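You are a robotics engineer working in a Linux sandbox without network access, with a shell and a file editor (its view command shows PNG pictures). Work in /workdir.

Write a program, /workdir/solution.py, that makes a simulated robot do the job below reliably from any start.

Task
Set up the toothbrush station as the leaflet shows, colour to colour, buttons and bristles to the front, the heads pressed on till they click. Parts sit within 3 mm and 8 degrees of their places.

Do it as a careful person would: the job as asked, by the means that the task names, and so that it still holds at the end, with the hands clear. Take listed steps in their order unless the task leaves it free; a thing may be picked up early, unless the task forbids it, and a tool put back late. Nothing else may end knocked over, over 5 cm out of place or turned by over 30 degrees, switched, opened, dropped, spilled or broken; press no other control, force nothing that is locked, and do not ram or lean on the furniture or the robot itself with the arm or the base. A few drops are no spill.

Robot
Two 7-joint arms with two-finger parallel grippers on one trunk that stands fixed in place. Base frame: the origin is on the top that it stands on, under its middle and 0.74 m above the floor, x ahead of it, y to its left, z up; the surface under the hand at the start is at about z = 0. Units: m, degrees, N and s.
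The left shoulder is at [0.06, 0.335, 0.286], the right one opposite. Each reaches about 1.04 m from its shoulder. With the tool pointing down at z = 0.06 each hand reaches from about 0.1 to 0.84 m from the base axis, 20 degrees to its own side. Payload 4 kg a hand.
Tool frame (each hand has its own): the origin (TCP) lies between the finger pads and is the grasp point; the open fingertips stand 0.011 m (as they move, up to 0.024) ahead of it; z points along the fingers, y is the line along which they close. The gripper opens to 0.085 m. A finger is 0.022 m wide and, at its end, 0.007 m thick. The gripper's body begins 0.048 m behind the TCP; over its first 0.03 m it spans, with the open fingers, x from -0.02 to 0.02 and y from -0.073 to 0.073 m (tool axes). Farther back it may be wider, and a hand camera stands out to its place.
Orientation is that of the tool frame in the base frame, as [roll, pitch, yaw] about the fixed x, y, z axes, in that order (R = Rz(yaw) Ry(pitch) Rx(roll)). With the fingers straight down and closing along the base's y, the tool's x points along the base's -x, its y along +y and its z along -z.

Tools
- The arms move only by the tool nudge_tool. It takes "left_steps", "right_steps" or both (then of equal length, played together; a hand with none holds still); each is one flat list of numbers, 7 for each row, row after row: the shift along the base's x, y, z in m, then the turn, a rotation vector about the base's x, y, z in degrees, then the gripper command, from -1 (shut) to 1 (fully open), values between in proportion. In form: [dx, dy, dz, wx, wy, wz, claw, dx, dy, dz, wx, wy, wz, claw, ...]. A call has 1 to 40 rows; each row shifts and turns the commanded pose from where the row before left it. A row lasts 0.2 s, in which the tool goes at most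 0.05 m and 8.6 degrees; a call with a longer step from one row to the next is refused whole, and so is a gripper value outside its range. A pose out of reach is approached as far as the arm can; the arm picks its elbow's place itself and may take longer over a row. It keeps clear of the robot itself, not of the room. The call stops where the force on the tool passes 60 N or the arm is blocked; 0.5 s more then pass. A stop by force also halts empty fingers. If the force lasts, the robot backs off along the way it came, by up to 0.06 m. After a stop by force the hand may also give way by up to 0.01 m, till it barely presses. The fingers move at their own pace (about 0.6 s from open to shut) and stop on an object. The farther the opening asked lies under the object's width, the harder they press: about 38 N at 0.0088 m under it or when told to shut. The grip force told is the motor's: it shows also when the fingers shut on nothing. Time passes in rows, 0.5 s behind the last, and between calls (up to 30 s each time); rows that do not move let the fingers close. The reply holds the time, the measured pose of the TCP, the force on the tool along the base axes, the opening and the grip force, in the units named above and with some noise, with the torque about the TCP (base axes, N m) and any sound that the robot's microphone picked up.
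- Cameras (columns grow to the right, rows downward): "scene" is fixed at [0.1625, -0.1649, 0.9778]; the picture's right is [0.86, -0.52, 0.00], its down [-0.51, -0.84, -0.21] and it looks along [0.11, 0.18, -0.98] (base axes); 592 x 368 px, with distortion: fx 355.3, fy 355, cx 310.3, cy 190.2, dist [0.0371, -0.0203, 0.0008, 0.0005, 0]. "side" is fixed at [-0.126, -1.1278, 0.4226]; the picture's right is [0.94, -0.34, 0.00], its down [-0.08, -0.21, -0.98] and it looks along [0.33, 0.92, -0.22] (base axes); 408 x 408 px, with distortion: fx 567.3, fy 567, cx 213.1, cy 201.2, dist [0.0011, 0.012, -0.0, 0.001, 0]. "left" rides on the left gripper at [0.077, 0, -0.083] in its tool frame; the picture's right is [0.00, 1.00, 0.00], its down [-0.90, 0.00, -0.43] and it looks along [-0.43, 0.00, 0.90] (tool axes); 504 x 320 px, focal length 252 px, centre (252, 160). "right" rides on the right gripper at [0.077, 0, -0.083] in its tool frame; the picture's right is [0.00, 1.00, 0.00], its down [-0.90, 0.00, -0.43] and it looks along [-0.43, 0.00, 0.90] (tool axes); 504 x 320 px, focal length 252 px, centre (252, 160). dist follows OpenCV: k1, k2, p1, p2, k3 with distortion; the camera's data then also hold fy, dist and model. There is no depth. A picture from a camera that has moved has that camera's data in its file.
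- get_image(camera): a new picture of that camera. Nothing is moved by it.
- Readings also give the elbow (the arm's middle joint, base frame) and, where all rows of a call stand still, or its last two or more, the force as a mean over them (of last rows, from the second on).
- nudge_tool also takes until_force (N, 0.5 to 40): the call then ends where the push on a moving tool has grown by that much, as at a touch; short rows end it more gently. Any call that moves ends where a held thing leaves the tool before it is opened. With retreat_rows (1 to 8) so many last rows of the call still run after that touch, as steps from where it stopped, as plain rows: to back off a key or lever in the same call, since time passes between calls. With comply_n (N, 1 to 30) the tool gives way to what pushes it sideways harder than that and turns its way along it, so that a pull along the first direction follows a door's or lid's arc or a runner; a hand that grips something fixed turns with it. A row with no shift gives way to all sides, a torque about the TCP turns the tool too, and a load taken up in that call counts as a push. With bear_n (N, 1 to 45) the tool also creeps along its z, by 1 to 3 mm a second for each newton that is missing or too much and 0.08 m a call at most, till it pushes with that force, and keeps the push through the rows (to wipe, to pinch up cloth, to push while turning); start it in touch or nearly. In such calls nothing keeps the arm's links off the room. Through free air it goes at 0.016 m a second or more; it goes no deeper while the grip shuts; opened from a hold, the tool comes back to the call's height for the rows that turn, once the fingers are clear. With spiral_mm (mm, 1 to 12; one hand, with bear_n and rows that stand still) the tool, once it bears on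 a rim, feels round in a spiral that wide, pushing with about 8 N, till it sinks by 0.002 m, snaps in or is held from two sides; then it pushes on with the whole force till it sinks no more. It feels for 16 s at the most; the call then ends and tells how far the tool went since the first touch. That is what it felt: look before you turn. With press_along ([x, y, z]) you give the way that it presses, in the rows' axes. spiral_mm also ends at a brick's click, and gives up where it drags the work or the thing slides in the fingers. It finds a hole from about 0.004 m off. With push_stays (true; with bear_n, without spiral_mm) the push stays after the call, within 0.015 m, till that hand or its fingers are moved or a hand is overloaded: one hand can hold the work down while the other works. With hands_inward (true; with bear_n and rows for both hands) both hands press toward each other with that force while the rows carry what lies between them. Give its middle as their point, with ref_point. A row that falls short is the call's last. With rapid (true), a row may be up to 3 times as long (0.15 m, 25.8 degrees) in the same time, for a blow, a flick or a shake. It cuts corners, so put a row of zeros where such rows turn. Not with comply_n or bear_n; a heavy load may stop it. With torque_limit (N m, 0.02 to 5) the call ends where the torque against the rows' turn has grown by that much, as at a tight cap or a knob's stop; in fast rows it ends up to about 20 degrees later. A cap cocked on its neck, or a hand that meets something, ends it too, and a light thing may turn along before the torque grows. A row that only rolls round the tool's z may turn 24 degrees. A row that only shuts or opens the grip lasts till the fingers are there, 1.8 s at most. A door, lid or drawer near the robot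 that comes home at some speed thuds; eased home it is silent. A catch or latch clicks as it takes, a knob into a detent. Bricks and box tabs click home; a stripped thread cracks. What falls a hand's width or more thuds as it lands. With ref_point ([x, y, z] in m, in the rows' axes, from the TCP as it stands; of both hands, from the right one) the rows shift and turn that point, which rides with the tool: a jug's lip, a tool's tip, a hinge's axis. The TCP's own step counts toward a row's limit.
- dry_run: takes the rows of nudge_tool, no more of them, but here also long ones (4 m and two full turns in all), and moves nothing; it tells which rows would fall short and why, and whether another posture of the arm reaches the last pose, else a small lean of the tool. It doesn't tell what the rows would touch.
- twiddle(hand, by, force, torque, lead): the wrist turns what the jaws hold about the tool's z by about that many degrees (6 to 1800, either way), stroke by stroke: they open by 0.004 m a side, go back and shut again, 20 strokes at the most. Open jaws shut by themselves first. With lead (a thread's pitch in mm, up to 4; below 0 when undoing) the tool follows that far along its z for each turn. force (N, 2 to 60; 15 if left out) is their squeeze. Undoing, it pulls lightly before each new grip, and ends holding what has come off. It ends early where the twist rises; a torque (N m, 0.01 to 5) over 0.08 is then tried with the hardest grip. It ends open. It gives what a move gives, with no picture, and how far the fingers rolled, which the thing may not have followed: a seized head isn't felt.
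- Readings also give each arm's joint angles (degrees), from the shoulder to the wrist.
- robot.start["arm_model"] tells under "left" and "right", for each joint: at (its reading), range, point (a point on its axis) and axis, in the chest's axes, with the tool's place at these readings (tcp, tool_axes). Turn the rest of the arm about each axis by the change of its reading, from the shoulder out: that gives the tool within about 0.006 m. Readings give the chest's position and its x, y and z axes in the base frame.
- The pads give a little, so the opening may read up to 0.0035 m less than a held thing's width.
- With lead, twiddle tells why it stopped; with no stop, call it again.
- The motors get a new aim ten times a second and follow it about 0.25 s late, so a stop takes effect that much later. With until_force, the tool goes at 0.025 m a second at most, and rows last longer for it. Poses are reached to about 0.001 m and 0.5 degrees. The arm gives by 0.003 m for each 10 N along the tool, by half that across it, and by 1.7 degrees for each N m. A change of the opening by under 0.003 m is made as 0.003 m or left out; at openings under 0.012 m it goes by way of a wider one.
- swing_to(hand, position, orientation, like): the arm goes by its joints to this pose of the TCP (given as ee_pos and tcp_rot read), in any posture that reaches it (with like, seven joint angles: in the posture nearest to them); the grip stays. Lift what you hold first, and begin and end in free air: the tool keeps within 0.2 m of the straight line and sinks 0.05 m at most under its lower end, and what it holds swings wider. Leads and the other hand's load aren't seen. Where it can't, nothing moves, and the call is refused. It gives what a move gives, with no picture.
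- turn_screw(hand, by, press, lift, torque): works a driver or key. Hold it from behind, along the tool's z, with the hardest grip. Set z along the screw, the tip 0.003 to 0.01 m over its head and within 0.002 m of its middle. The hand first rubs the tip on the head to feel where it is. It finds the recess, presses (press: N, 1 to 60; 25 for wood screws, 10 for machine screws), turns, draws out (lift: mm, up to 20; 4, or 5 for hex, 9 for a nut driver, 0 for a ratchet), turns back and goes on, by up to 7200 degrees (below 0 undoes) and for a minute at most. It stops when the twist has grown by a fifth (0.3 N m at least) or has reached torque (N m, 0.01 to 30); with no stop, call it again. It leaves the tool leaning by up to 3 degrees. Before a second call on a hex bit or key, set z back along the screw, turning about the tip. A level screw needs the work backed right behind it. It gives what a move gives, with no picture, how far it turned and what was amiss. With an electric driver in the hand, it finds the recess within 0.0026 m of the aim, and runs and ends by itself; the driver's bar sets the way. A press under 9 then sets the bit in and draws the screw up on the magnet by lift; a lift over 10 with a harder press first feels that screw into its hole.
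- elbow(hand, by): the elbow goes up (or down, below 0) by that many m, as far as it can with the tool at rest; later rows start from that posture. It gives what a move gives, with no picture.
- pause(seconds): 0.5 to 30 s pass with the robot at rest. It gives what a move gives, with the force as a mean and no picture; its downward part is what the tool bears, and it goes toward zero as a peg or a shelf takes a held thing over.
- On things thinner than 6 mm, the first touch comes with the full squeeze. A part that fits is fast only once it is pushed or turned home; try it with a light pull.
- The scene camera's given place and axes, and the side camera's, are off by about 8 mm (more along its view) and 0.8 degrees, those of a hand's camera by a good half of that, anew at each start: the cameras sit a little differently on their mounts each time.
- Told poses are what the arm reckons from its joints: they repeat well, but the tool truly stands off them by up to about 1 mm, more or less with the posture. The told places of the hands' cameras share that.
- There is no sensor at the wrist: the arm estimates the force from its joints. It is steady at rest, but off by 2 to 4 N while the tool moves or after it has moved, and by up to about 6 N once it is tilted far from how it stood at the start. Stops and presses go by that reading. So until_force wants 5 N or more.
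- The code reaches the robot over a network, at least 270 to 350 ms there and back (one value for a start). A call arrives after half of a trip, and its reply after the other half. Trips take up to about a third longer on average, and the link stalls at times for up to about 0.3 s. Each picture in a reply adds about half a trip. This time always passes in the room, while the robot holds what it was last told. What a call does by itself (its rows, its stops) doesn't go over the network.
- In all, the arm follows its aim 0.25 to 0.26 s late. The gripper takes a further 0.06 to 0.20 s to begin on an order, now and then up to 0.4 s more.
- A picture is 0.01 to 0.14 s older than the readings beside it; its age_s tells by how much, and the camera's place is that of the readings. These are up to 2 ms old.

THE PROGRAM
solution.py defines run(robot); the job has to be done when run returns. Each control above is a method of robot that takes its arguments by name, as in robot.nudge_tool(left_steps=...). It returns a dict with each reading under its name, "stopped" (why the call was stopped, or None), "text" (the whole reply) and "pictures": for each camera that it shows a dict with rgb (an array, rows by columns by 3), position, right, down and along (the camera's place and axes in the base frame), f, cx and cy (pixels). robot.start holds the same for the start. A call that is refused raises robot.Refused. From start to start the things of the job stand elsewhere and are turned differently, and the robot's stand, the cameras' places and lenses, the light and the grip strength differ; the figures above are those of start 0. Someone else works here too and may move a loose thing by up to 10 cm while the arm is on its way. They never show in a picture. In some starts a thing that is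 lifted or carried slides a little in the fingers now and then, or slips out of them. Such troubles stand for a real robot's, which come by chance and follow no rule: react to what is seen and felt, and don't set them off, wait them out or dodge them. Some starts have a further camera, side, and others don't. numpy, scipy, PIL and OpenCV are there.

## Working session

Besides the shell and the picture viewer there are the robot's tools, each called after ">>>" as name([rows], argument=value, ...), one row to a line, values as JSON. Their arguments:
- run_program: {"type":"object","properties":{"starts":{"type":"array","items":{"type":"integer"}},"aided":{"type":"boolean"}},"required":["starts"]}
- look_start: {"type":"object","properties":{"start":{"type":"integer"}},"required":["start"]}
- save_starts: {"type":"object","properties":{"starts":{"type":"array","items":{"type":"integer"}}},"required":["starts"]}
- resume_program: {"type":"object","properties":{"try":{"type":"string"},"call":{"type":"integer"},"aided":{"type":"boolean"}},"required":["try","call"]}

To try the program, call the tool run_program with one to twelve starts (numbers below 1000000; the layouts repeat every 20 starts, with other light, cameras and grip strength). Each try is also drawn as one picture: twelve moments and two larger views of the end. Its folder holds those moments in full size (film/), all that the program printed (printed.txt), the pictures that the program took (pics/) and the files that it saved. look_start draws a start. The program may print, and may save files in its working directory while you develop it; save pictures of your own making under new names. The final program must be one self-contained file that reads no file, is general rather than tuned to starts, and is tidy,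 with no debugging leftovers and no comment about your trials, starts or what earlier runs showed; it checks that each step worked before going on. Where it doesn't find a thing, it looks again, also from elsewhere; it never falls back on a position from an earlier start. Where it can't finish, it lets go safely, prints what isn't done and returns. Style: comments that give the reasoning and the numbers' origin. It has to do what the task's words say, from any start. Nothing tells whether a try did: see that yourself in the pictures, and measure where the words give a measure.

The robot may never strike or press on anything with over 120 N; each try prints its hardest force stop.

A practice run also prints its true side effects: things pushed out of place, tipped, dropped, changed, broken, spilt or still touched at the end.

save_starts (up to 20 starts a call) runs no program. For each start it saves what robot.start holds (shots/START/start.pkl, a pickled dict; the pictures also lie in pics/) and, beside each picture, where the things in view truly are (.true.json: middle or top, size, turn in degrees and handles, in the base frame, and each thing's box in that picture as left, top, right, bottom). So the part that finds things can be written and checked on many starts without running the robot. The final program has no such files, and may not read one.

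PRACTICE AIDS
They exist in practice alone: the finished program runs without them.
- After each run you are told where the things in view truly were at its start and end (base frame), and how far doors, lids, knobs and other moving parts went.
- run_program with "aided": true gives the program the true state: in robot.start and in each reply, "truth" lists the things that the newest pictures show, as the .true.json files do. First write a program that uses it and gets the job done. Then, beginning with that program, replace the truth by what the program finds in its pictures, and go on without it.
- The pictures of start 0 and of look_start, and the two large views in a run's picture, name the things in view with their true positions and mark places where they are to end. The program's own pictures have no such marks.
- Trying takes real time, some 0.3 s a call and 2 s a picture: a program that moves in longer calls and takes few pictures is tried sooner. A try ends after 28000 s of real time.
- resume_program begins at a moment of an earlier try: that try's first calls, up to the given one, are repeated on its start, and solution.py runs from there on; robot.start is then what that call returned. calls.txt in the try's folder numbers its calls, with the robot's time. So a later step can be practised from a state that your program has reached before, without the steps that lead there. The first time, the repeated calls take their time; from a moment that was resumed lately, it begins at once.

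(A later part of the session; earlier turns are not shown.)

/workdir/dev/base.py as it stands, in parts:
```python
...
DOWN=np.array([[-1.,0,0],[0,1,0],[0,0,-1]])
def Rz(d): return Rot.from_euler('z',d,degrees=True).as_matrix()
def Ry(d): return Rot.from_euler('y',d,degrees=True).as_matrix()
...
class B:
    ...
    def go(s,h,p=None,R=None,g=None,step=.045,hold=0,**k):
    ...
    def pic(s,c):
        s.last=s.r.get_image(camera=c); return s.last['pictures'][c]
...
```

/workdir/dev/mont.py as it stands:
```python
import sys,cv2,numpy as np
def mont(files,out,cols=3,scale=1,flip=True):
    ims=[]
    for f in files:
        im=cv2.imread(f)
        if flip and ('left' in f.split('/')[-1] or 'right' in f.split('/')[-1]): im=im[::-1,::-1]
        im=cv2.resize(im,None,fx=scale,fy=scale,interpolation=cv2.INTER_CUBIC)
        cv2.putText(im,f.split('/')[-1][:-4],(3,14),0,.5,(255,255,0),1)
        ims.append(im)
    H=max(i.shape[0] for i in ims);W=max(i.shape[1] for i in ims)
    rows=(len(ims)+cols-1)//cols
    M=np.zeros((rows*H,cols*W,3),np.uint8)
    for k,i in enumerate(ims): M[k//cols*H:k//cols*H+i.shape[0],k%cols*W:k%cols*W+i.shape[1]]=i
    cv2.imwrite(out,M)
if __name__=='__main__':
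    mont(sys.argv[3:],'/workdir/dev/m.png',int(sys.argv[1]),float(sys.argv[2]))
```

View /workdir/dev/m.png

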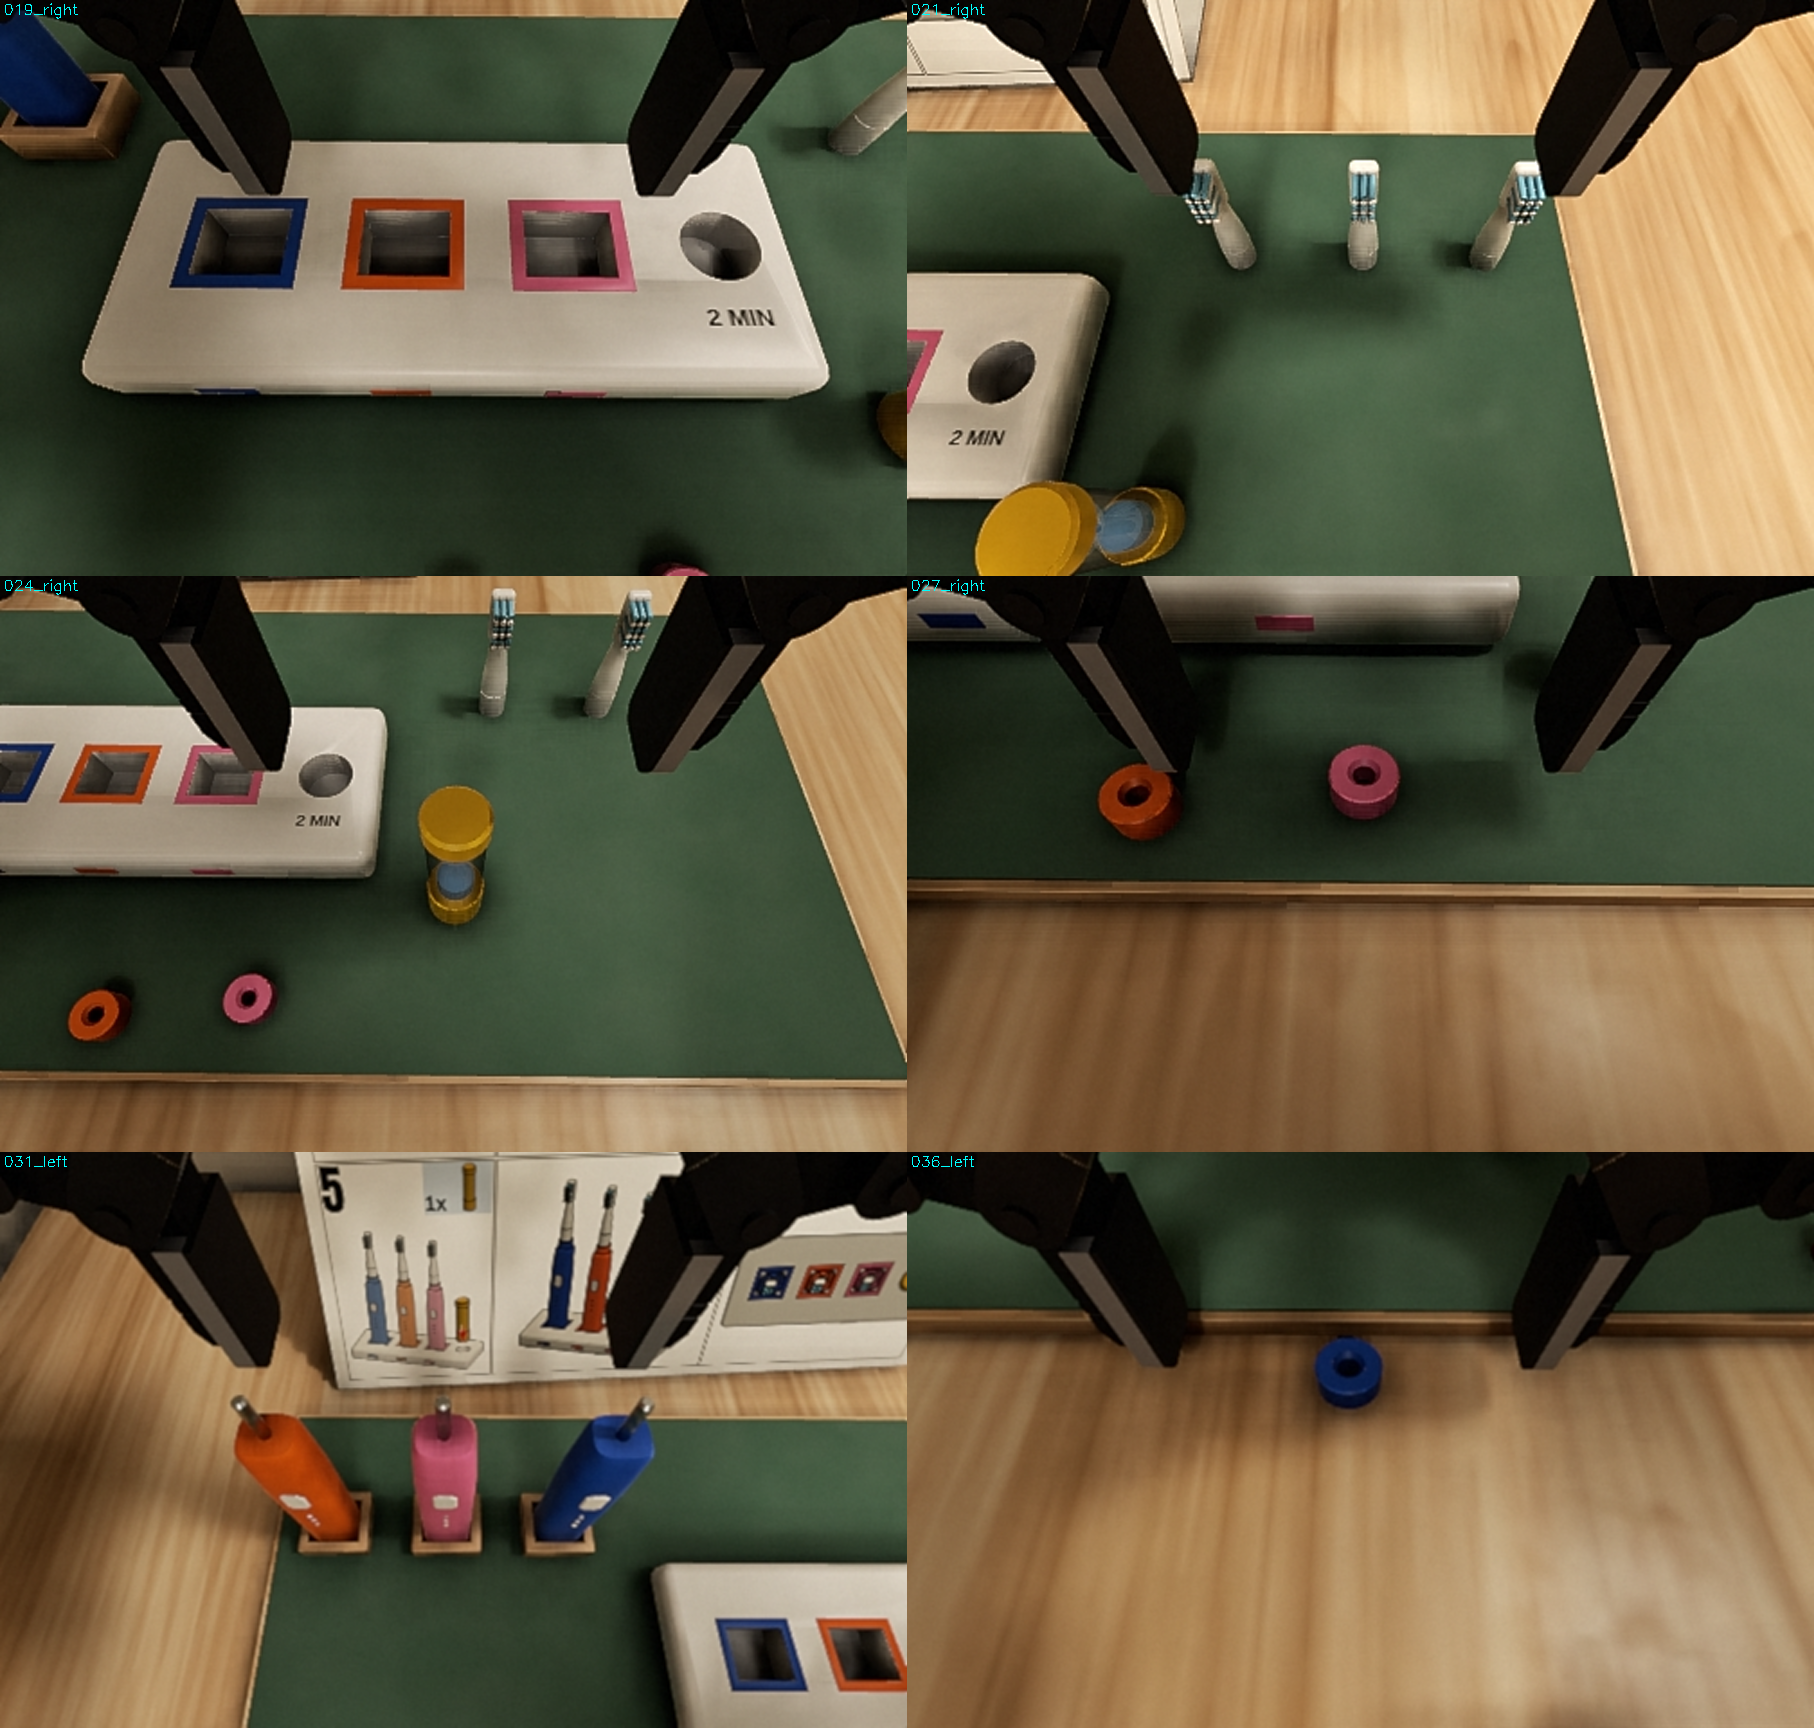

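View /workdir/runs/003_start0/film.png

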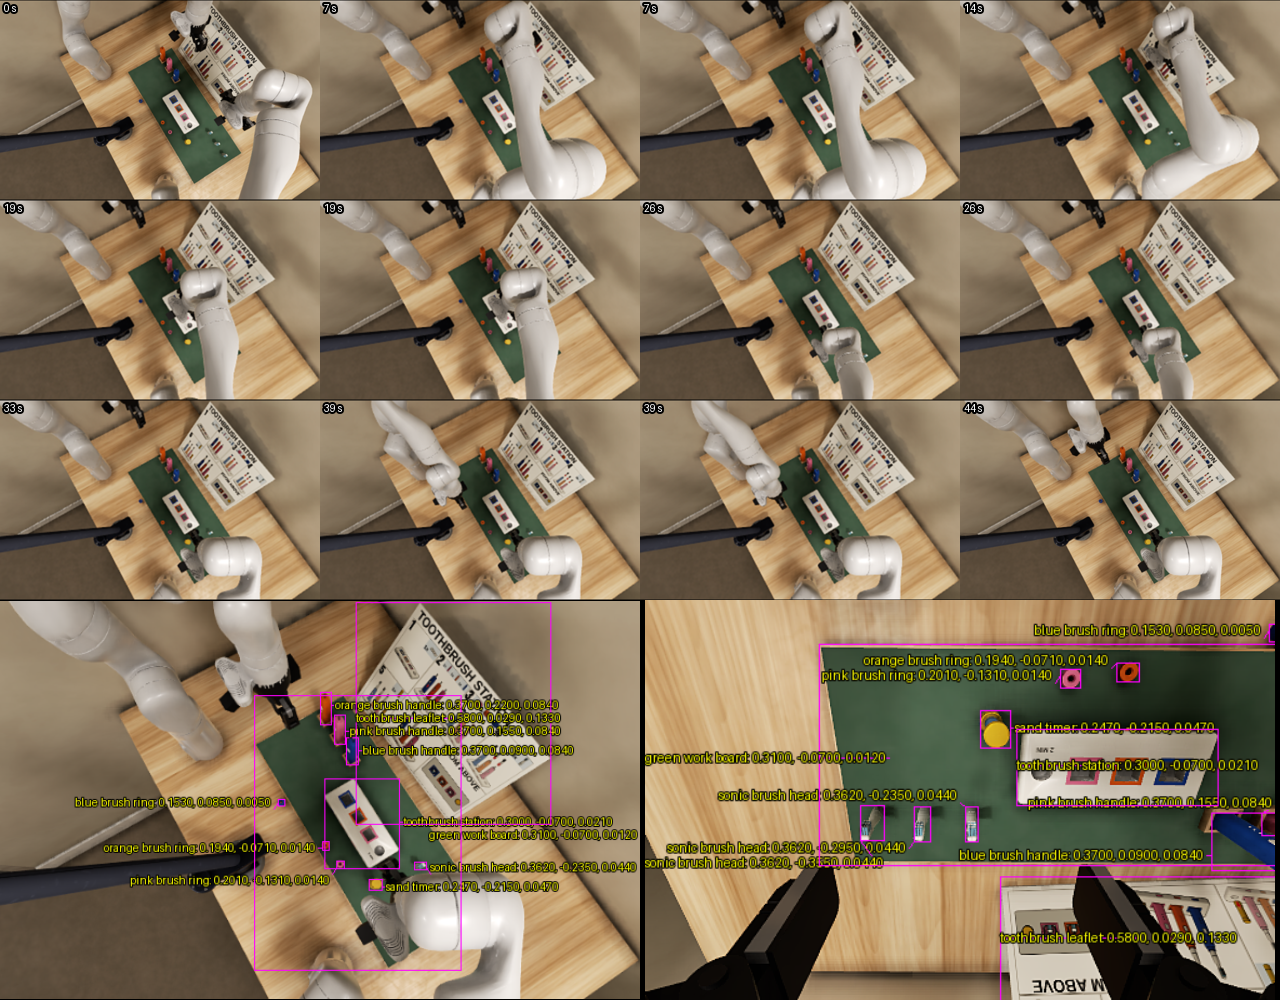

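```bash
cd /workdir; python3 - <<'E'
import pickle
for i in range(20):
    d=pickle.load(open(f'shots/{i}/start.pkl','rb'))
    print(i,d['left_ee_pos'],d['left_joint angles'],d['right_ee_pos'],d['right_joint angles'],d['chest position'][2], round(float(d['pictures']['left']['f']),1),round(float(d['pictures']['right']['f']),1))
E
cat >> dev/base.py <<'E'
def rpy(R): return [float(x) for x in Rot.from_matrix(R).as_euler('xyz',degrees=True)]
def swing(b,h,p,R,like=None):
    k={} if like is None else {'like':like}
    b.last=b.r.swing_to(hand=h,position=[float(x) for x in p],orientation=rpy(R),**k); b.p[h]=np.array(p,float); b.R[h]=R
    L=b.last; print('swing',h,L[h+'_ee_pos'],L[h+'_tcp_rot'],L[h+'_joint angles'],L['stopped'],L['clock'])
def dry(b,h,p,R):
    d=np.array(p)-b.p[h]; w=Rot.from_matrix(R@b.R[h].T).as_rotvec(degrees=True)
    return b.r.dry_run(**{h+'_steps':[float(x) for x in list(d)+list(w)+[b.g[h]]]})
E
cat > dev/e2.py <<'E'
def run(robot):
    b=B(robot)
    b.go('left',[.30,.30,.33],DOWN)
    b.go('right',[.30,-.07,.25],DOWN)
    r=dry(b,'right',[.3,-.07,.2],DOWN); print({k:v for k,v in r.items() if k!='truth'})
    r=dry(b,'right',[.36,-.42,.05],DOWN); print({k:v for k,v in r.items() if k!='truth'})
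    r=dry(b,'right',[.3,-.07,.25],Rz(-90)@DOWN); print(r['text'])
    r=dry(b,'right',[.3,-.07,.25],Rz(90)@DOWN); print(r['text'])
    r=dry(b,'right',[.1,-.28,.03],DOWN); print(r['text'])
    r=dry(b,'right',[.12,-.015,.03],DOWN); print(r['text'])
    for h,s in(('right',1),('left',-1)):
        b.go(h,[.30,-.07,.25],DOWN)
        for yaw,z,tilt in((0,.10,0),(0,.2,0),(-60,.2,0),(-120,.2,0),(-180,.2,0),(-180,.10,0),(-180,.2,20),(-90,.25,20)):
            R=Rz(s*yaw)@Ry(tilt)@DOWN
            L=b.go(h,[.30,-.07,z],R,hold=2); print(L[h+'_joint angles']); b.pic(h)
        b.go(h,[.30,-s*.3,.33],Rz(-s*150)@DOWN)
    print(b.last['truth'])
    b.pic('scene'); b.pic('side')
E
cat dev/base.py dev/e2.py > solution.py
```

```text
0 [0.444, 0.1191, 0.2969] [2.6, 22.9, -38.4, 84.9, 14.4, 77.2, 138.0] [0.416, -0.1954, 0.2899] [-22.6, 19.8, -58.1, 95.8, 17.4, 74.1, 141.2] 0.2857 252.5 252.5
1 [0.391, 0.2412, 0.3005] [133.0, -41.8, 74.2, 103.1, 39.8, 90.4, 116.5] [0.4444, -0.1197, 0.2581] [6.5, 23.4, -31.9, 90.1, 12.9, 70.1, 139.3] 0.2857 252.5 252.5
2 [0.4567, 0.2946, 0.361] [-41.3, 25.2, -71.9, 81.9, 23.9, 89.7, 151.1] [0.3748, -0.0313, 0.2655] [39.4, 19.5, -5.4, 90.7, 1.9, 69.9, 134.8] 0.2858 252.5 252.5
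3 [0.3815, 0.2568, 0.3461] [124.4, -33.2, 73.5, 98.1, 31.6, 92.0, 127.4] [0.4478, -0.1044, 0.3171] [12.1, 21.7, -26.7, 80.2, 9.6, 80.4, 141.2] 0.2859 252.5 252.5
4 [0.474, 0.4383, 0.3254] [30.3, 26.0, 70.2, 85.3, -24.5, 85.6, -140.2] [0.4519, -0.0835, 0.303] [17.1, 23.5, -22.9, 79.5, 9.1, 78.8, 140.0] 0.2859 252.5 252.5
5 [0.4567, 0.0569, 0.3619] [8.3, 30.3, -48.9, 65.6, 22.3, 93.1, 128.2] [0.5044, -0.4351, 0.327] [25.0, 28.3, 63.6, 79.4, -25.2, 87.3, -143.2] 0.2859 252.5 252.5
6 [0.5352, 0.0967, 0.2647] [10.4, 35.1, -29.3, 69.9, 16.7, 79.1, 141.6] [0.4659, -0.2813, 0.2655] [-40.9, 40.8, -84.2, 94.1, 41.0, 83.0, 132.5] 0.2857 252.5 252.5
7 [0.5092, 0.3008, 0.3067] [-36.9, 38.8, -76.6, 80.7, 37.6, 89.0, 143.2] [0.4384, -0.138, 0.2721] [0.6, 21.9, -37.1, 90.8, 13.7, 71.9, 140.0] 0.286 252.5 252.5
8 [0.4988, 0.3801, 0.3238] [32.7, 25.3, 61.3, 82.8, -22.1, 84.8, -151.8] [0.3686, -0.0736, 0.3365] [28.3, 13.3, -14.5, 86.3, 3.4, 80.9, 136.9] 0.286 252.5 252.5
9 [0.4185, 0.1909, 0.3112] [-11.1, 15.0, -41.3, 92.4, 10.2, 76.5, 148.3] [0.3588, -0.1124, 0.3563] [15.8, 9.2, -24.0, 88.2, 3.7, 83.4, 140.1] 0.2858 252.5 252.5
10 [0.5338, 0.494, 0.2621] [9.4, 33.6, 49.8, 78.8, -25.5, 79.0, -139.6] [0.5359, -0.0931, 0.255] [10.5, 35.8, -29.7, 70.7, 17.2, 77.7, 140.9] 0.2857 252.5 252.5
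11 [0.4239, 0.3405, 0.3086] [-57.5, 30.9, -86.8, 95.6, 31.1, 83.5, 147.3] [0.3752, -0.0288, 0.2629] [39.4, 19.9, -5.7, 90.7, 2.1, 69.6, 134.5] 0.2858 252.5 252.5
12 [0.411, 0.2065, 0.3148] [-34.6, 29.0, -82.7, 93.4, 29.0, 83.5, 129.2] [0.4329, -0.1569, 0.3289] [-6.6, 18.9, -43.8, 85.2, 13.2, 81.1, 142.2] 0.2858 252.5 252.5
13 [0.415, 0.1975, 0.2796] [-6.0, 14.4, -32.9, 97.7, 8.0, 70.4, 151.0] [0.4328, -0.1555, 0.3425] [-6.6, 18.7, -44.4, 82.9, 13.1, 83.6, 142.3] 0.2859 252.5 252.5
14 [0.43, 0.1628, 0.3483] [-3.9, 16.5, -38.2, 83.0, 10.2, 83.9, 145.5] [0.4252, -0.1759, 0.3401] [-12.9, 17.3, -48.4, 85.9, 13.0, 82.5, 144.1] 0.2859 252.5 252.5
15 [0.473, 0.269, 0.3338] [-33.1, 26.3, -64.9, 83.0, 23.8, 85.4, 148.8] [0.4509, -0.088, 0.2616] [13.4, 25.4, -27.6, 85.5, 12.0, 72.1, 137.6] 0.2857 252.5 252.5
16 [0.5268, 0.5302, 0.2778] [1.9, 32.5, 44.4, 75.2, -22.3, 81.0, -138.7] [0.375, -0.0264, 0.2675] [40.4, 19.8, -4.9, 89.8, 1.9, 70.4, 134.5] 0.2857 252.5 252.5
17 [0.431, 0.3305, 0.3546] [-54.8, 30.8, -89.4, 87.4, 30.8, 91.8, 146.7] [0.5363, -0.0894, 0.2754] [11.9, 35.1, -28.4, 67.5, 16.1, 81.1, 141.7] 0.2858 252.5 252.5
18 [0.439, 0.1367, 0.289] [5.5, 19.8, -29.8, 88.6, 10.1, 74.2, 143.4] [0.4466, -0.3095, 0.3254] [-48.5, 35.0, -88.1, 89.3, 35.0, 89.4, 140.4] 0.286 252.5 252.5
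19 [0.4858, 0.2439, 0.2755] [-16.5, 24.0, -40.9, 88.5, 16.0, 73.5, 153.6] [0.4459, -0.1126, 0.2625] [7.4, 23.9, -31.9, 88.7, 13.1, 71.2, 138.6] 0.2858 252.5 252.5
```

>>> run_program(starts=[0], aided=true)

```text
start 0: the program ran to its end; ended at 68 s after 46 calls; force stops 0; side effects: none; picture: runs/004_start0/film.png
truly, at the start (base frame, m): blue brush handle middle [0.37, 0.09, 0.084], turned -90.0 degrees; blue brush ring middle [0.153, 0.085, 0.005], turned -23.0 degrees; orange brush handle middle [0.37, 0.22, 0.084], turned -90.0 degrees; orange brush ring middle [0.194, -0.071, 0.014], turned -56.0 degrees; pink brush handle middle [0.37, 0.155, 0.084], turned -90.0 degrees; pink brush ring middle [0.201, -0.131, 0.014], turned 56.0 degrees; sand timer middle [0.247, -0.215, 0.047], turned 74.0 degrees; sonic brush head middle [0.362, -0.235, 0.044], turned -90.0 degrees; sonic brush head middle [0.362, -0.295, 0.044], turned -90.0 degrees; sonic brush head middle [0.362, -0.355, 0.044], turned -90.0 degrees; toothbrush leaflet middle [0.58, 0.029, 0.133], turned -87.0 degrees; toothbrush station middle [0.3, -0.07, 0.021], turned -90.0 degrees; green work board middle [0.31, -0.07, 0.012], turned -90.0 degrees
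truly, at the end (base frame, m): blue brush handle middle [0.37, 0.09, 0.084], turned -90.0 degrees; blue brush ring middle [0.153, 0.085, 0.005], turned -23.0 degrees; orange brush handle middle [0.37, 0.22, 0.084], turned -90.0 degrees; orange brush ring middle [0.194, -0.071, 0.014], turned -56.0 degrees; pink brush handle middle [0.37, 0.155, 0.084], turned -90.0 degrees; pink brush ring middle [0.201, -0.131, 0.014], turned 56.0 degrees; sand timer middle [0.247, -0.215, 0.047], turned 74.0 degrees; sonic brush head middle [0.362, -0.235, 0.044], turned -90.0 degrees; sonic brush head middle [0.362, -0.295, 0.044], turned -90.0 degrees; sonic brush head middle [0.362, -0.355, 0.044], turned -90.0 degrees; toothbrush station middle [0.3, -0.07, 0.021], turned -90.0 degrees; green work board middle [0.31, -0.07, 0.012], turned -90.0 degrees
 got [0.3001, -0.0701, 0.0999] [180.0, -0.1, -0.2] F [0.6, 1.1, 1.3] M [-0.13, 0.08, 0.08] op 0.0853 0.1 stop None t 56.1 [] []
[66.0, 35.2, 10.6, 99.6, -8.3, 45.9, -51.3]
left -> [ 0.3  -0.07  0.2 ] got [0.2996, -0.0704, 0.2] [179.8, -20.0, 0.0] F [-0.2, -0.3, -0.3] M [0.07, -0.08, -0.01] op 0.0853 0.1 stop None t 58.6 [] []
[88.7, 23.9, 24.1, 102.9, 11.9, 47.6, -74.6]
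left -> [ 0.3  -0.07  0.25] got [0.3, -0.0705, 0.2506] [-179.9, -20.0, -89.8] F [-0.9, 1.2, -0.2] M [-0.06, -0.04, 0.07] op 0.0853 0.0 stop None t 62.8 [] []
[33.4, 15.9, -21.9, 104.0, -8.0, 45.2, 40.9]
left -> [0.3  0.3  0.33] got [0.2999, 0.2999, 0.3306] [180.0, -0.1, -30.1] F [-0.3, -0.2, 0.0] M [0.06, -0.05, 0.0] op 0.0853 0.0 stop None t 66.3 [] []
[{'name': 'blue brush handle', 'centre': [0.37, 0.09, 0.084], 'size': [0.027, 0.023, 0.15], 'yaw': -90.0, 'tilt': 0, 'foot_top_z': [0.009, 0.159]}, {'name': 'blue brush ring', 'centre': [0.153, 0.085, 0.005], 'size': [0.019, 0.019, 0.009], 'yaw': -23.0, 'tilt': 180, 'foot_top_z': [0.0, 0.009]}, {'name': 'orange brush handle', 'centre': [0.37, 0.22, 0.084], 'size': [0.027, 0.023, 0.15], 'yaw': -90.0, 'tilt': 0, 'foot_top_z': [0.009, 0.159]}, {'name': 'orange brush ring', 'centre': [0.194, -0.071, 0.014], 'size': [0.019, 0.019, 0.009], 'yaw': -56.0, 'tilt': 0, 'foot_top_z': [0.009, 0.018]}, {'name': 'pink brush handle', 'centre': [0.37, 0.155, 0.084], 'size': [0.027, 0.023, 0.15], 'yaw': -90.0, 'tilt': 0, 'foot_top_z': [0.009, 0.159]}, {'name': 'pink brush ring', 'centre': [0.201, -0.131, 0.014], 'size': [0.019, 0.019, 0.009], 'yaw': 56.0, 'tilt': 0, 'foot_top_z': [0.009, 0.018]}, {'name': 'sand timer', 'centre': [0.247, -0.215, 0.047], 'size': [0.024, 0.024, 0.076], 'yaw': 74.0, 'tilt': 0, 'foot_top_z': [0.009, 0.085]}, {'name': 'sonic brush head', 'centre': [0.362, -0.235, 0.044], 'size': [0.014, 0.02, 0.07], 'yaw': -90.0, 'tilt': 0, 'foot_top_z': [0.009, 0.079]}, {'name': 'sonic brush head', 'centre': [0.362, -0.295, 0.044], 'size': [0.014, 0.02, 0.07], 'yaw': -90.0, 'tilt': 0, 'foot_top_z': [0.009, 0.079]}, {'name': 'sonic brush head', 'centre': [0.362, -0.355, 0.044], 'size': [0.014, 0.02, 0.07], 'yaw': -90.0, 'tilt':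 0, 'foot_top_z': [0.009, 0.079]}, {'name': 'toothbrush station', 'centre': [0.3, -0.07, 0.021], 'size': [0.216, 0.09, 0.024], 'yaw': -90.0, 'tilt': 0, 'foot_top_z': [0.009, 0.033]}, {'name': 'green work board', 'centre': [0.31, -0.07, 0.012], 'size': [0.66, 0.28, 0.023], 'yaw': -90.0, 'tilt': 0, 'foot_top_z': [0.0, 0.023]}]
```

```bash
cd /workdir; grep -v "^\[{'name" runs/004_start0/printed.txt | cut -c1-420 | sed 's/ F \[.*stop/ stop/'; python3 dev/mont.py 4 1 $(ls runs/004_start0/pics/*.png | tail -n +5 | head -16)
```

```text
left -> [0.3  0.3  0.33] got [0.2997, 0.3, 0.3295] [-179.9, 0.1, 180.0] stop None t 2.4 [] []
right -> [ 0.3  -0.07  0.25] got [0.3, -0.0701, 0.2495] [-179.9, 0.1, 180.0] stop None t 4.2 [] []
{'stopped': None, 'text': 'every row is in reach', 'every row is in reach': '', 'pictures': {}}
{'stopped': None, 'text': 'every row is in reach', 'every row is in reach': '', 'pictures': {}}
every row is in reach
every row is in reach
right hand would fall short: row 1 (row 1: joint 4 at its end (1 is at the shoulder); short by 0.152 m and 0.0 degrees; no clear posture reaches the last pose from here)
every row is in reach
right -> [ 0.3  -0.07  0.25] got [0.3004, -0.0702, 0.2497] [179.9, 0.1, 180.0] stop None t 7.8 [] []
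right -> [ 0.3  -0.07  0.1 ] got [0.2997, -0.0701, 0.0997] [-180.0, 0.1, 180.0] stop None t 9.9 [] []
[14.6, 32.7, -45.2, 119.8, 35.4, 41.5, 97.2]
right -> [ 0.3  -0.07  0.2 ] got [0.2997, -0.0701, 0.1999] [179.9, 0.1, 180.0] stop None t 12.5 [] []
[4.7, 22.9, -56.3, 111.2, 22.6, 57.6, 108.7]
right -> [ 0.3  -0.07  0.2 ] got [0.3002, -0.0698, 0.1996] [-179.8, 0.0, 120.1] stop None t 16.1 [] []
[15.1, 18.5, -40.5, 111.2, 14.3, 55.6, 57.7]
right -> [ 0.3  -0.07  0.2 ] got [0.3002, -0.0702, 0.1997] [-180.0, -0.1, 60.0] stop None t 19.6 [] []
[25.2, 15.8, -26.9, 111.8, 8.7, 54.3, 3.7]
right -> [ 0.3  -0.07  0.2 ] got [0.3002, -0.0704, 0.1998] [-179.8, -0.1, -0.2] stop None t 23.2 [] []
[34.6, 14.4, -15.0, 112.2, 4.4, 53.7, -52.0]
right -> [ 0.3  -0.07  0.1 ] got [0.3001, -0.07, 0.1] [-179.8, 0.0, -0.2] stop None t 25.6 [] []
[37.6, 25.3, -12.3, 120.6, 9.0, 34.7, -56.3]
right -> [ 0.3  -0.07  0.2 ] got [0.3001, -0.0698, 0.2001] [-179.7, -20.1, -0.1] stop None t 28.1 [] []
[57.6, 8.3, -5.4, 124.1, 28.5, 41.6, -83.5]
right -> [ 0.3  -0.07  0.25] got [0.3002, -0.07, 0.2502] [179.9, -20.1, 90.0] stop None t 32.9 [] []
[35.1, 2.3, 2.8, 119.4, -22.5, 49.5, 71.1]
right -> [ 0.3  -0.3   0.33] got [0.2998, -0.3005, 0.3302] [-179.7, 0.0, 30.0] stop None t 35.9 [] []
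left -> [ 0.3  -0.07  0.25] got [0.2988, -0.0712, 0.2488] [179.7, -0.1, 180.0] stop None t 38.6 [] []
left -> [ 0.3  -0.07  0.1 ] got [0.2991, -0.07, 0.1] [-180.0, 0.0, 180.0] stop None t 40.7 [] []
[41.0, 38.7, -27.9, 98.6, 23.0, 48.5, 100.8]
left -> [ 0.3  -0.07  0.2 ] got [0.2991, -0.0702, 0.1999] [-180.0, 0.0, 180.0] stop None t 43.2 [] []
[38.9, 30.6, -31.0, 91.0, 17.1, 63.2, 105.9]
left -> [ 0.3  -0.07  0.2 ] got [0.2993, -0.0705, 0.1995] [179.9, 0.0, -120.1] stop None t 46.7 [] []
[47.8, 28.4, -16.8, 91.2, 8.9, 61.8, 53.2]
left -> [ 0.3  -0.07  0.2 ] got [0.3, -0.0702, 0.1997] [179.9, -0.1, -60.0] stop None t 50.3 [] []
[56.8, 27.1, -3.0, 91.8, 1.4, 61.1, -0.1]
left -> [ 0.3  -0.07  0.2 ] got [0.3002, -0.0704, 0.1999] [-179.9, -0.1, -0.1] stop None t 53.7 [] []
[67.4, 27.1, 12.5, 92.1, -6.3, 61.5, -53.0]
left -> [ 0.3  -0.07  0.1 ] got [0.3001, -0.0701, 0.0999] [180.0, -0.1, -0.2] stop None t 56.1 [] []
[66.0, 35.2, 10.6, 99.6, -8.3, 45.9, -51.3]
left -> [ 0.3  -0.07  0.2 ] got [0.2996, -0.0704, 0.2] [179.8, -20.0, 0.0] stop None t 58.6 [] []
[88.7, 23.9, 24.1, 102.9, 11.9, 47.6, -74.6]
left -> [ 0.3  -0.07  0.25] got [0.3, -0.0705, 0.2506] [-179.9, -20.0, -89.8] stop None t 62.8 [] []
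[33.4, 15.9, -21.9, 104.0, -8.0, 45.2, 40.9]
left -> [0.3  0.3  0.33] got [0.2999, 0.2999, 0.3306] [180.0, -0.1, -30.1] stop None t 66.3 [] []
```

View /workdir/dev/m.png

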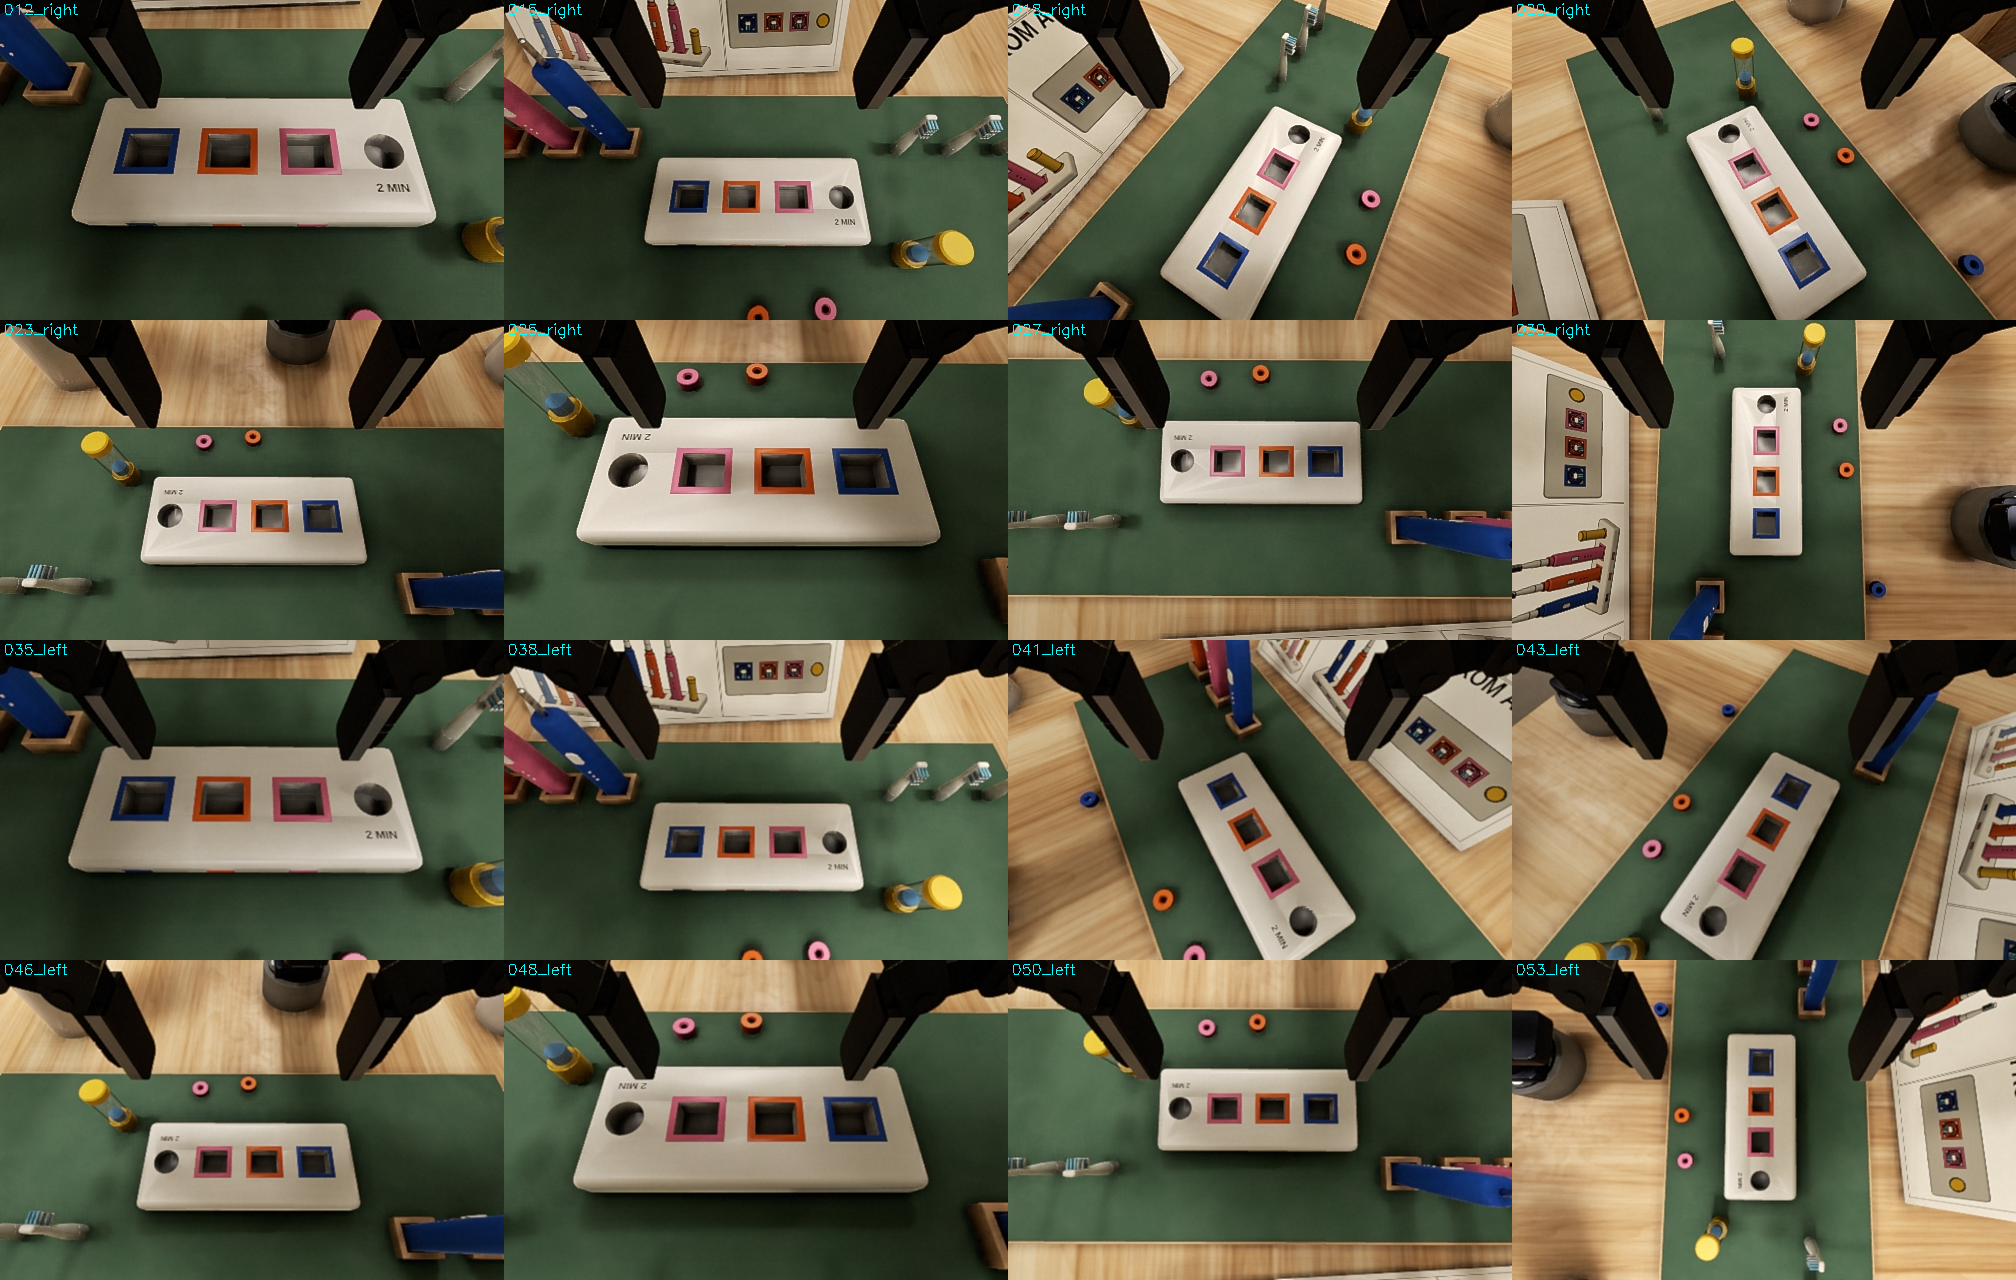

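```bash
cd /workdir; cat > dev/geo.py <<'E'
import numpy as np, cv2, json, glob
from scipy.spatial.transform import Rotation as Rot
from scipy.optimize import least_squares
from scipy.ndimage import map_coordinates
def load(f):
    d=json.load(open(f[:-4]+'.json')); d={k:(np.array(v) if isinstance(v,list) else v) for k,v in d.items()}
    d['rgb']=cv2.imread(f)[...,::-1].copy(); return d
class Cam:
    def __init__(s,pic,corr=np.zeros(6)):
        R=np.array([pic['right'],pic['down'],pic['along']]).T
        u,_,vt=np.linalg.svd(R); R=u@vt
        s.p=pic['position']+R@corr[:3]; s.R=R@Rot.from_rotvec(corr[3:6]).as_matrix()
        s.f=pic['f']*(1+(corr[6] if len(corr)>6 else 0)); s.c=np.array([pic['cx'],pic['cy']])-.5; s.rgb=pic.get('rgb')
    def proj(s,P):
        q=(np.asarray(P)-s.p)@s.R; return q[...,:2]/q[...,2:]*s.f+s.c
    def ray(s,uv):
        uv=np.asarray(uv,float); q=np.concatenate([(uv-s.c)/s.f,np.ones(uv.shape[:-1]+(1,))],-1); return q@s.R.T
    def plane(s,uv,z):
        d=s.ray(uv); return s.p+d*((z-s.p[2])/d[...,2:])
def ortho(cam,x0,x1,y0,y1,z,res):
    xs=np.arange(x1,x0,-res); ys=np.arange(y1,y0,-res)
    X,Y=np.meshgrid(xs,ys,indexing='ij'); uv=cam.proj(np.stack([X,Y,0*X+z],-1)).astype(np.float32)
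    return cv2.remap(cam.rgb,uv[...,0],uv[...,1],cv2.INTER_CUBIC)
E
cat > dev/ba.py <<'E'
import sys; sys.path.insert(0,'/workdir/dev')
from geo import *
fs=sorted(glob.glob('/workdir/runs/004_start0/pics/*.png'))[4:20]
pics=[load(f) for f in fs]; hs=[0 if 'right' in f else 1 for f in fs]
# x: 0-6 corr r, 7-13 corr l, 14 x,15 y,16 z,17 yaw,18 pitch,19 hx,20 hy
x=np.zeros(21); x[14:]=[.3,-.053,.033,0,.05,.017,.019]
S=[]
for k in(-1,0,1):
    for t in np.linspace(-.75,.75,9):
        S+= [(k,1,t,1,0),(k,-1,t,-1,0),(k,t,1,0,1),(k,t,-1,0,-1)]
S=np.array(S)
def pts(x):
    P=np.stack([S[:,1]*x[19],S[:,0]*x[18]+S[:,2]*x[20],0*S[:,0]],1); R=Rot.from_euler('z',x[17]).as_matrix()
    N=np.stack([S[:,3],S[:,4],0*S[:,0]],1)
    return P@R.T+x[14:17],N@R.T
for rng in(12,8,4,3,2,2):
    obs=[]
    P,N=pts(x)
    for p,h in zip(pics,hs):
        c=Cam(p,x[7*h:7*h+7]); uv=c.proj(P); T=c.proj(P+np.cross(N,[0,0,1])*1e-3)-uv; n=np.stack([T[:,1],-T[:,0]],1); n/=np.linalg.norm(n,axis=1)[:,None]
        n*=np.sign(((c.proj(P+N*1e-3)-uv)*n).sum(1))[:,None]
        im=p['rgb'].astype(float); F=im.min(2)/(im.max(2)+5)*0+im.min(2)-.7*im.max(2)
        t=np.arange(-rng-1,rng+1.01,.25); q=uv[:,None]+n[:,None]*t[None,:,None]
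        v=map_coordinates(F,[q[...,1],q[...,0]],order=1); g=v[:,6:]-v[:,:-6]; tt=t[3:-3]
        i=g.argmax(1); w=np.clip(g-.6*g.max(1)[:,None],0,None)*(abs(tt[None]-tt[i][:,None])<1.6); d=(w*tt).sum(1)/(w.sum(1)+1e-9)
        ok=g.max(1)>25
        obs.append((ok,uv+n*d[:,None],n))
    def res(x):
        P,_=pts(x); return np.concatenate([((Cam(p,x[7*h:7*h+7]).proj(P)-q)*n).sum(1)[ok] for p,h,(ok,q,n) in zip(pics,hs,obs)])
    r=least_squares(res,x,loss='cauchy',f_scale=max(.4,rng/4),x_scale=1e-3); x=r.x
    print(rng,np.median(abs(r.fun)),np.round(x*1e3,2))
P,_=pts(x)
for f,p,h,(ok,q,n) in zip(fs,pics,hs,obs):
    e=((Cam(p,x[7*h:7*h+7]).proj(P)-q)*n).sum(1); s=np.linalg.lstsq(n[ok],e[ok],rcond=None)[0]; print(f[-13:],ok.sum(),np.round(s,2),np.round(np.median(abs(e-n@s)[ok]),2))
np.save('/workdir/dev/corr0.npy',x)
o=[ortho(Cam(pics[i],x[7*hs[i]:7*hs[i]+7]),.245,.355,-.19,.05,.033,.0002) for i in (0,5)]
cv2.imwrite('/workdir/dev/m.png',np.vstack(o)[...,::-1])
E
python3 dev/ba.py
```

```text
12 0.24847678381152738 [ 7.1000e-01 -1.8600e+00  7.9600e+00  3.5000e-01  4.8500e+00 -5.1400e+00
 -9.3000e+00 -2.4300e+00  1.5300e+00  3.5600e+00 -1.2370e+01 -4.0000e+00
 -2.6200e+00 -1.3960e+01  2.9963e+02 -5.3510e+01  3.1460e+01  1.4000e-01
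  5.2310e+01  1.6420e+01  1.8450e+01]
8 0.24377228754277658 [ 7.3000e-01 -1.8700e+00  7.8500e+00  2.6000e-01  4.8400e+00 -5.2400e+00
 -9.0200e+00 -2.5300e+00  1.4300e+00  3.4800e+00 -1.2790e+01 -3.7400e+00
 -2.5900e+00 -1.3180e+01  2.9962e+02 -5.3530e+01  3.1440e+01 -2.2000e-01
  5.2360e+01  1.6420e+01  1.8430e+01]
4 0.23515189183242857 [ 7.2000e-01 -1.8800e+00  7.6500e+00  1.3000e-01  4.8200e+00 -5.1900e+00
 -8.6100e+00 -2.5000e+00  1.4600e+00  3.5000e+00 -1.2790e+01 -3.8800e+00
 -2.7900e+00 -1.3530e+01  2.9961e+02 -5.3530e+01  3.1490e+01 -4.6000e-01
  5.2380e+01  1.6420e+01  1.8440e+01]
3 0.2293651500585802 [ 7.2000e-01 -1.8700e+00  7.4900e+00  1.1000e-01  4.8100e+00 -5.1200e+00
 -8.1600e+00 -2.4800e+00  1.5000e+00  3.6000e+00 -1.2730e+01 -3.9500e+00
 -3.0100e+00 -1.3980e+01  2.9961e+02 -5.3530e+01  3.1540e+01 -6.4000e-01
  5.2380e+01  1.6420e+01  1.8440e+01]
2 0.2191891685206782 [ 7.2000e-01 -1.7800e+00  7.1200e+00  2.4000e-01  4.7800e+00 -4.8900e+00
 -6.9600e+00 -2.4600e+00  1.6200e+00  3.8200e+00 -1.2470e+01 -3.9800e+00
 -3.5400e+00 -1.4780e+01  2.9962e+02 -5.3540e+01  3.1690e+01 -1.0400e+00
  5.2380e+01  1.6420e+01  1.8450e+01]
2 0.21820727490800576 [ 7.2000e-01 -1.7800e+00  7.1100e+00  2.6000e-01  4.7900e+00 -4.8900e+00
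 -6.9300e+00 -2.4600e+00  1.6300e+00  3.8200e+00 -1.2450e+01 -3.9800e+00
 -3.5300e+00 -1.4750e+01  2.9962e+02 -5.3540e+01  3.1690e+01 -1.0300e+00
  5.2370e+01  1.6420e+01  1.8450e+01]
012_right.png 108 [-0.22 -0.33] 0.37
015_right.png 107 [-0.08 -0.16] 0.17
018_right.png 108 [-0.06  0.12] 0.18
020_right.png 108 [-0.16 -0.06] 0.17
023_right.png 108 [ 0.27 -0.12] 0.23
025_right.png 108 [0.32 0.35] 0.36
027_right.png 108 [0.05 0.24] 0.19
030_right.png 108 [0.04 0.04] 0.14
/035_left.png 106 [0.11 0.23] 0.31
/038_left.png 108 [0.19 0.15] 0.13
/041_left.png 108 [0.08 0.15] 0.08
/043_left.png 108 [-0.12  0.17] 0.12
/046_left.png 108 [ 0.01 -0.18] 0.14
/048_left.png 105 [-0.19 -0.28] 0.32
/050_left.png 108 [-0.01 -0.46] 0.19
/053_left.png 108 [-0.02 -0.1 ] 0.14
```

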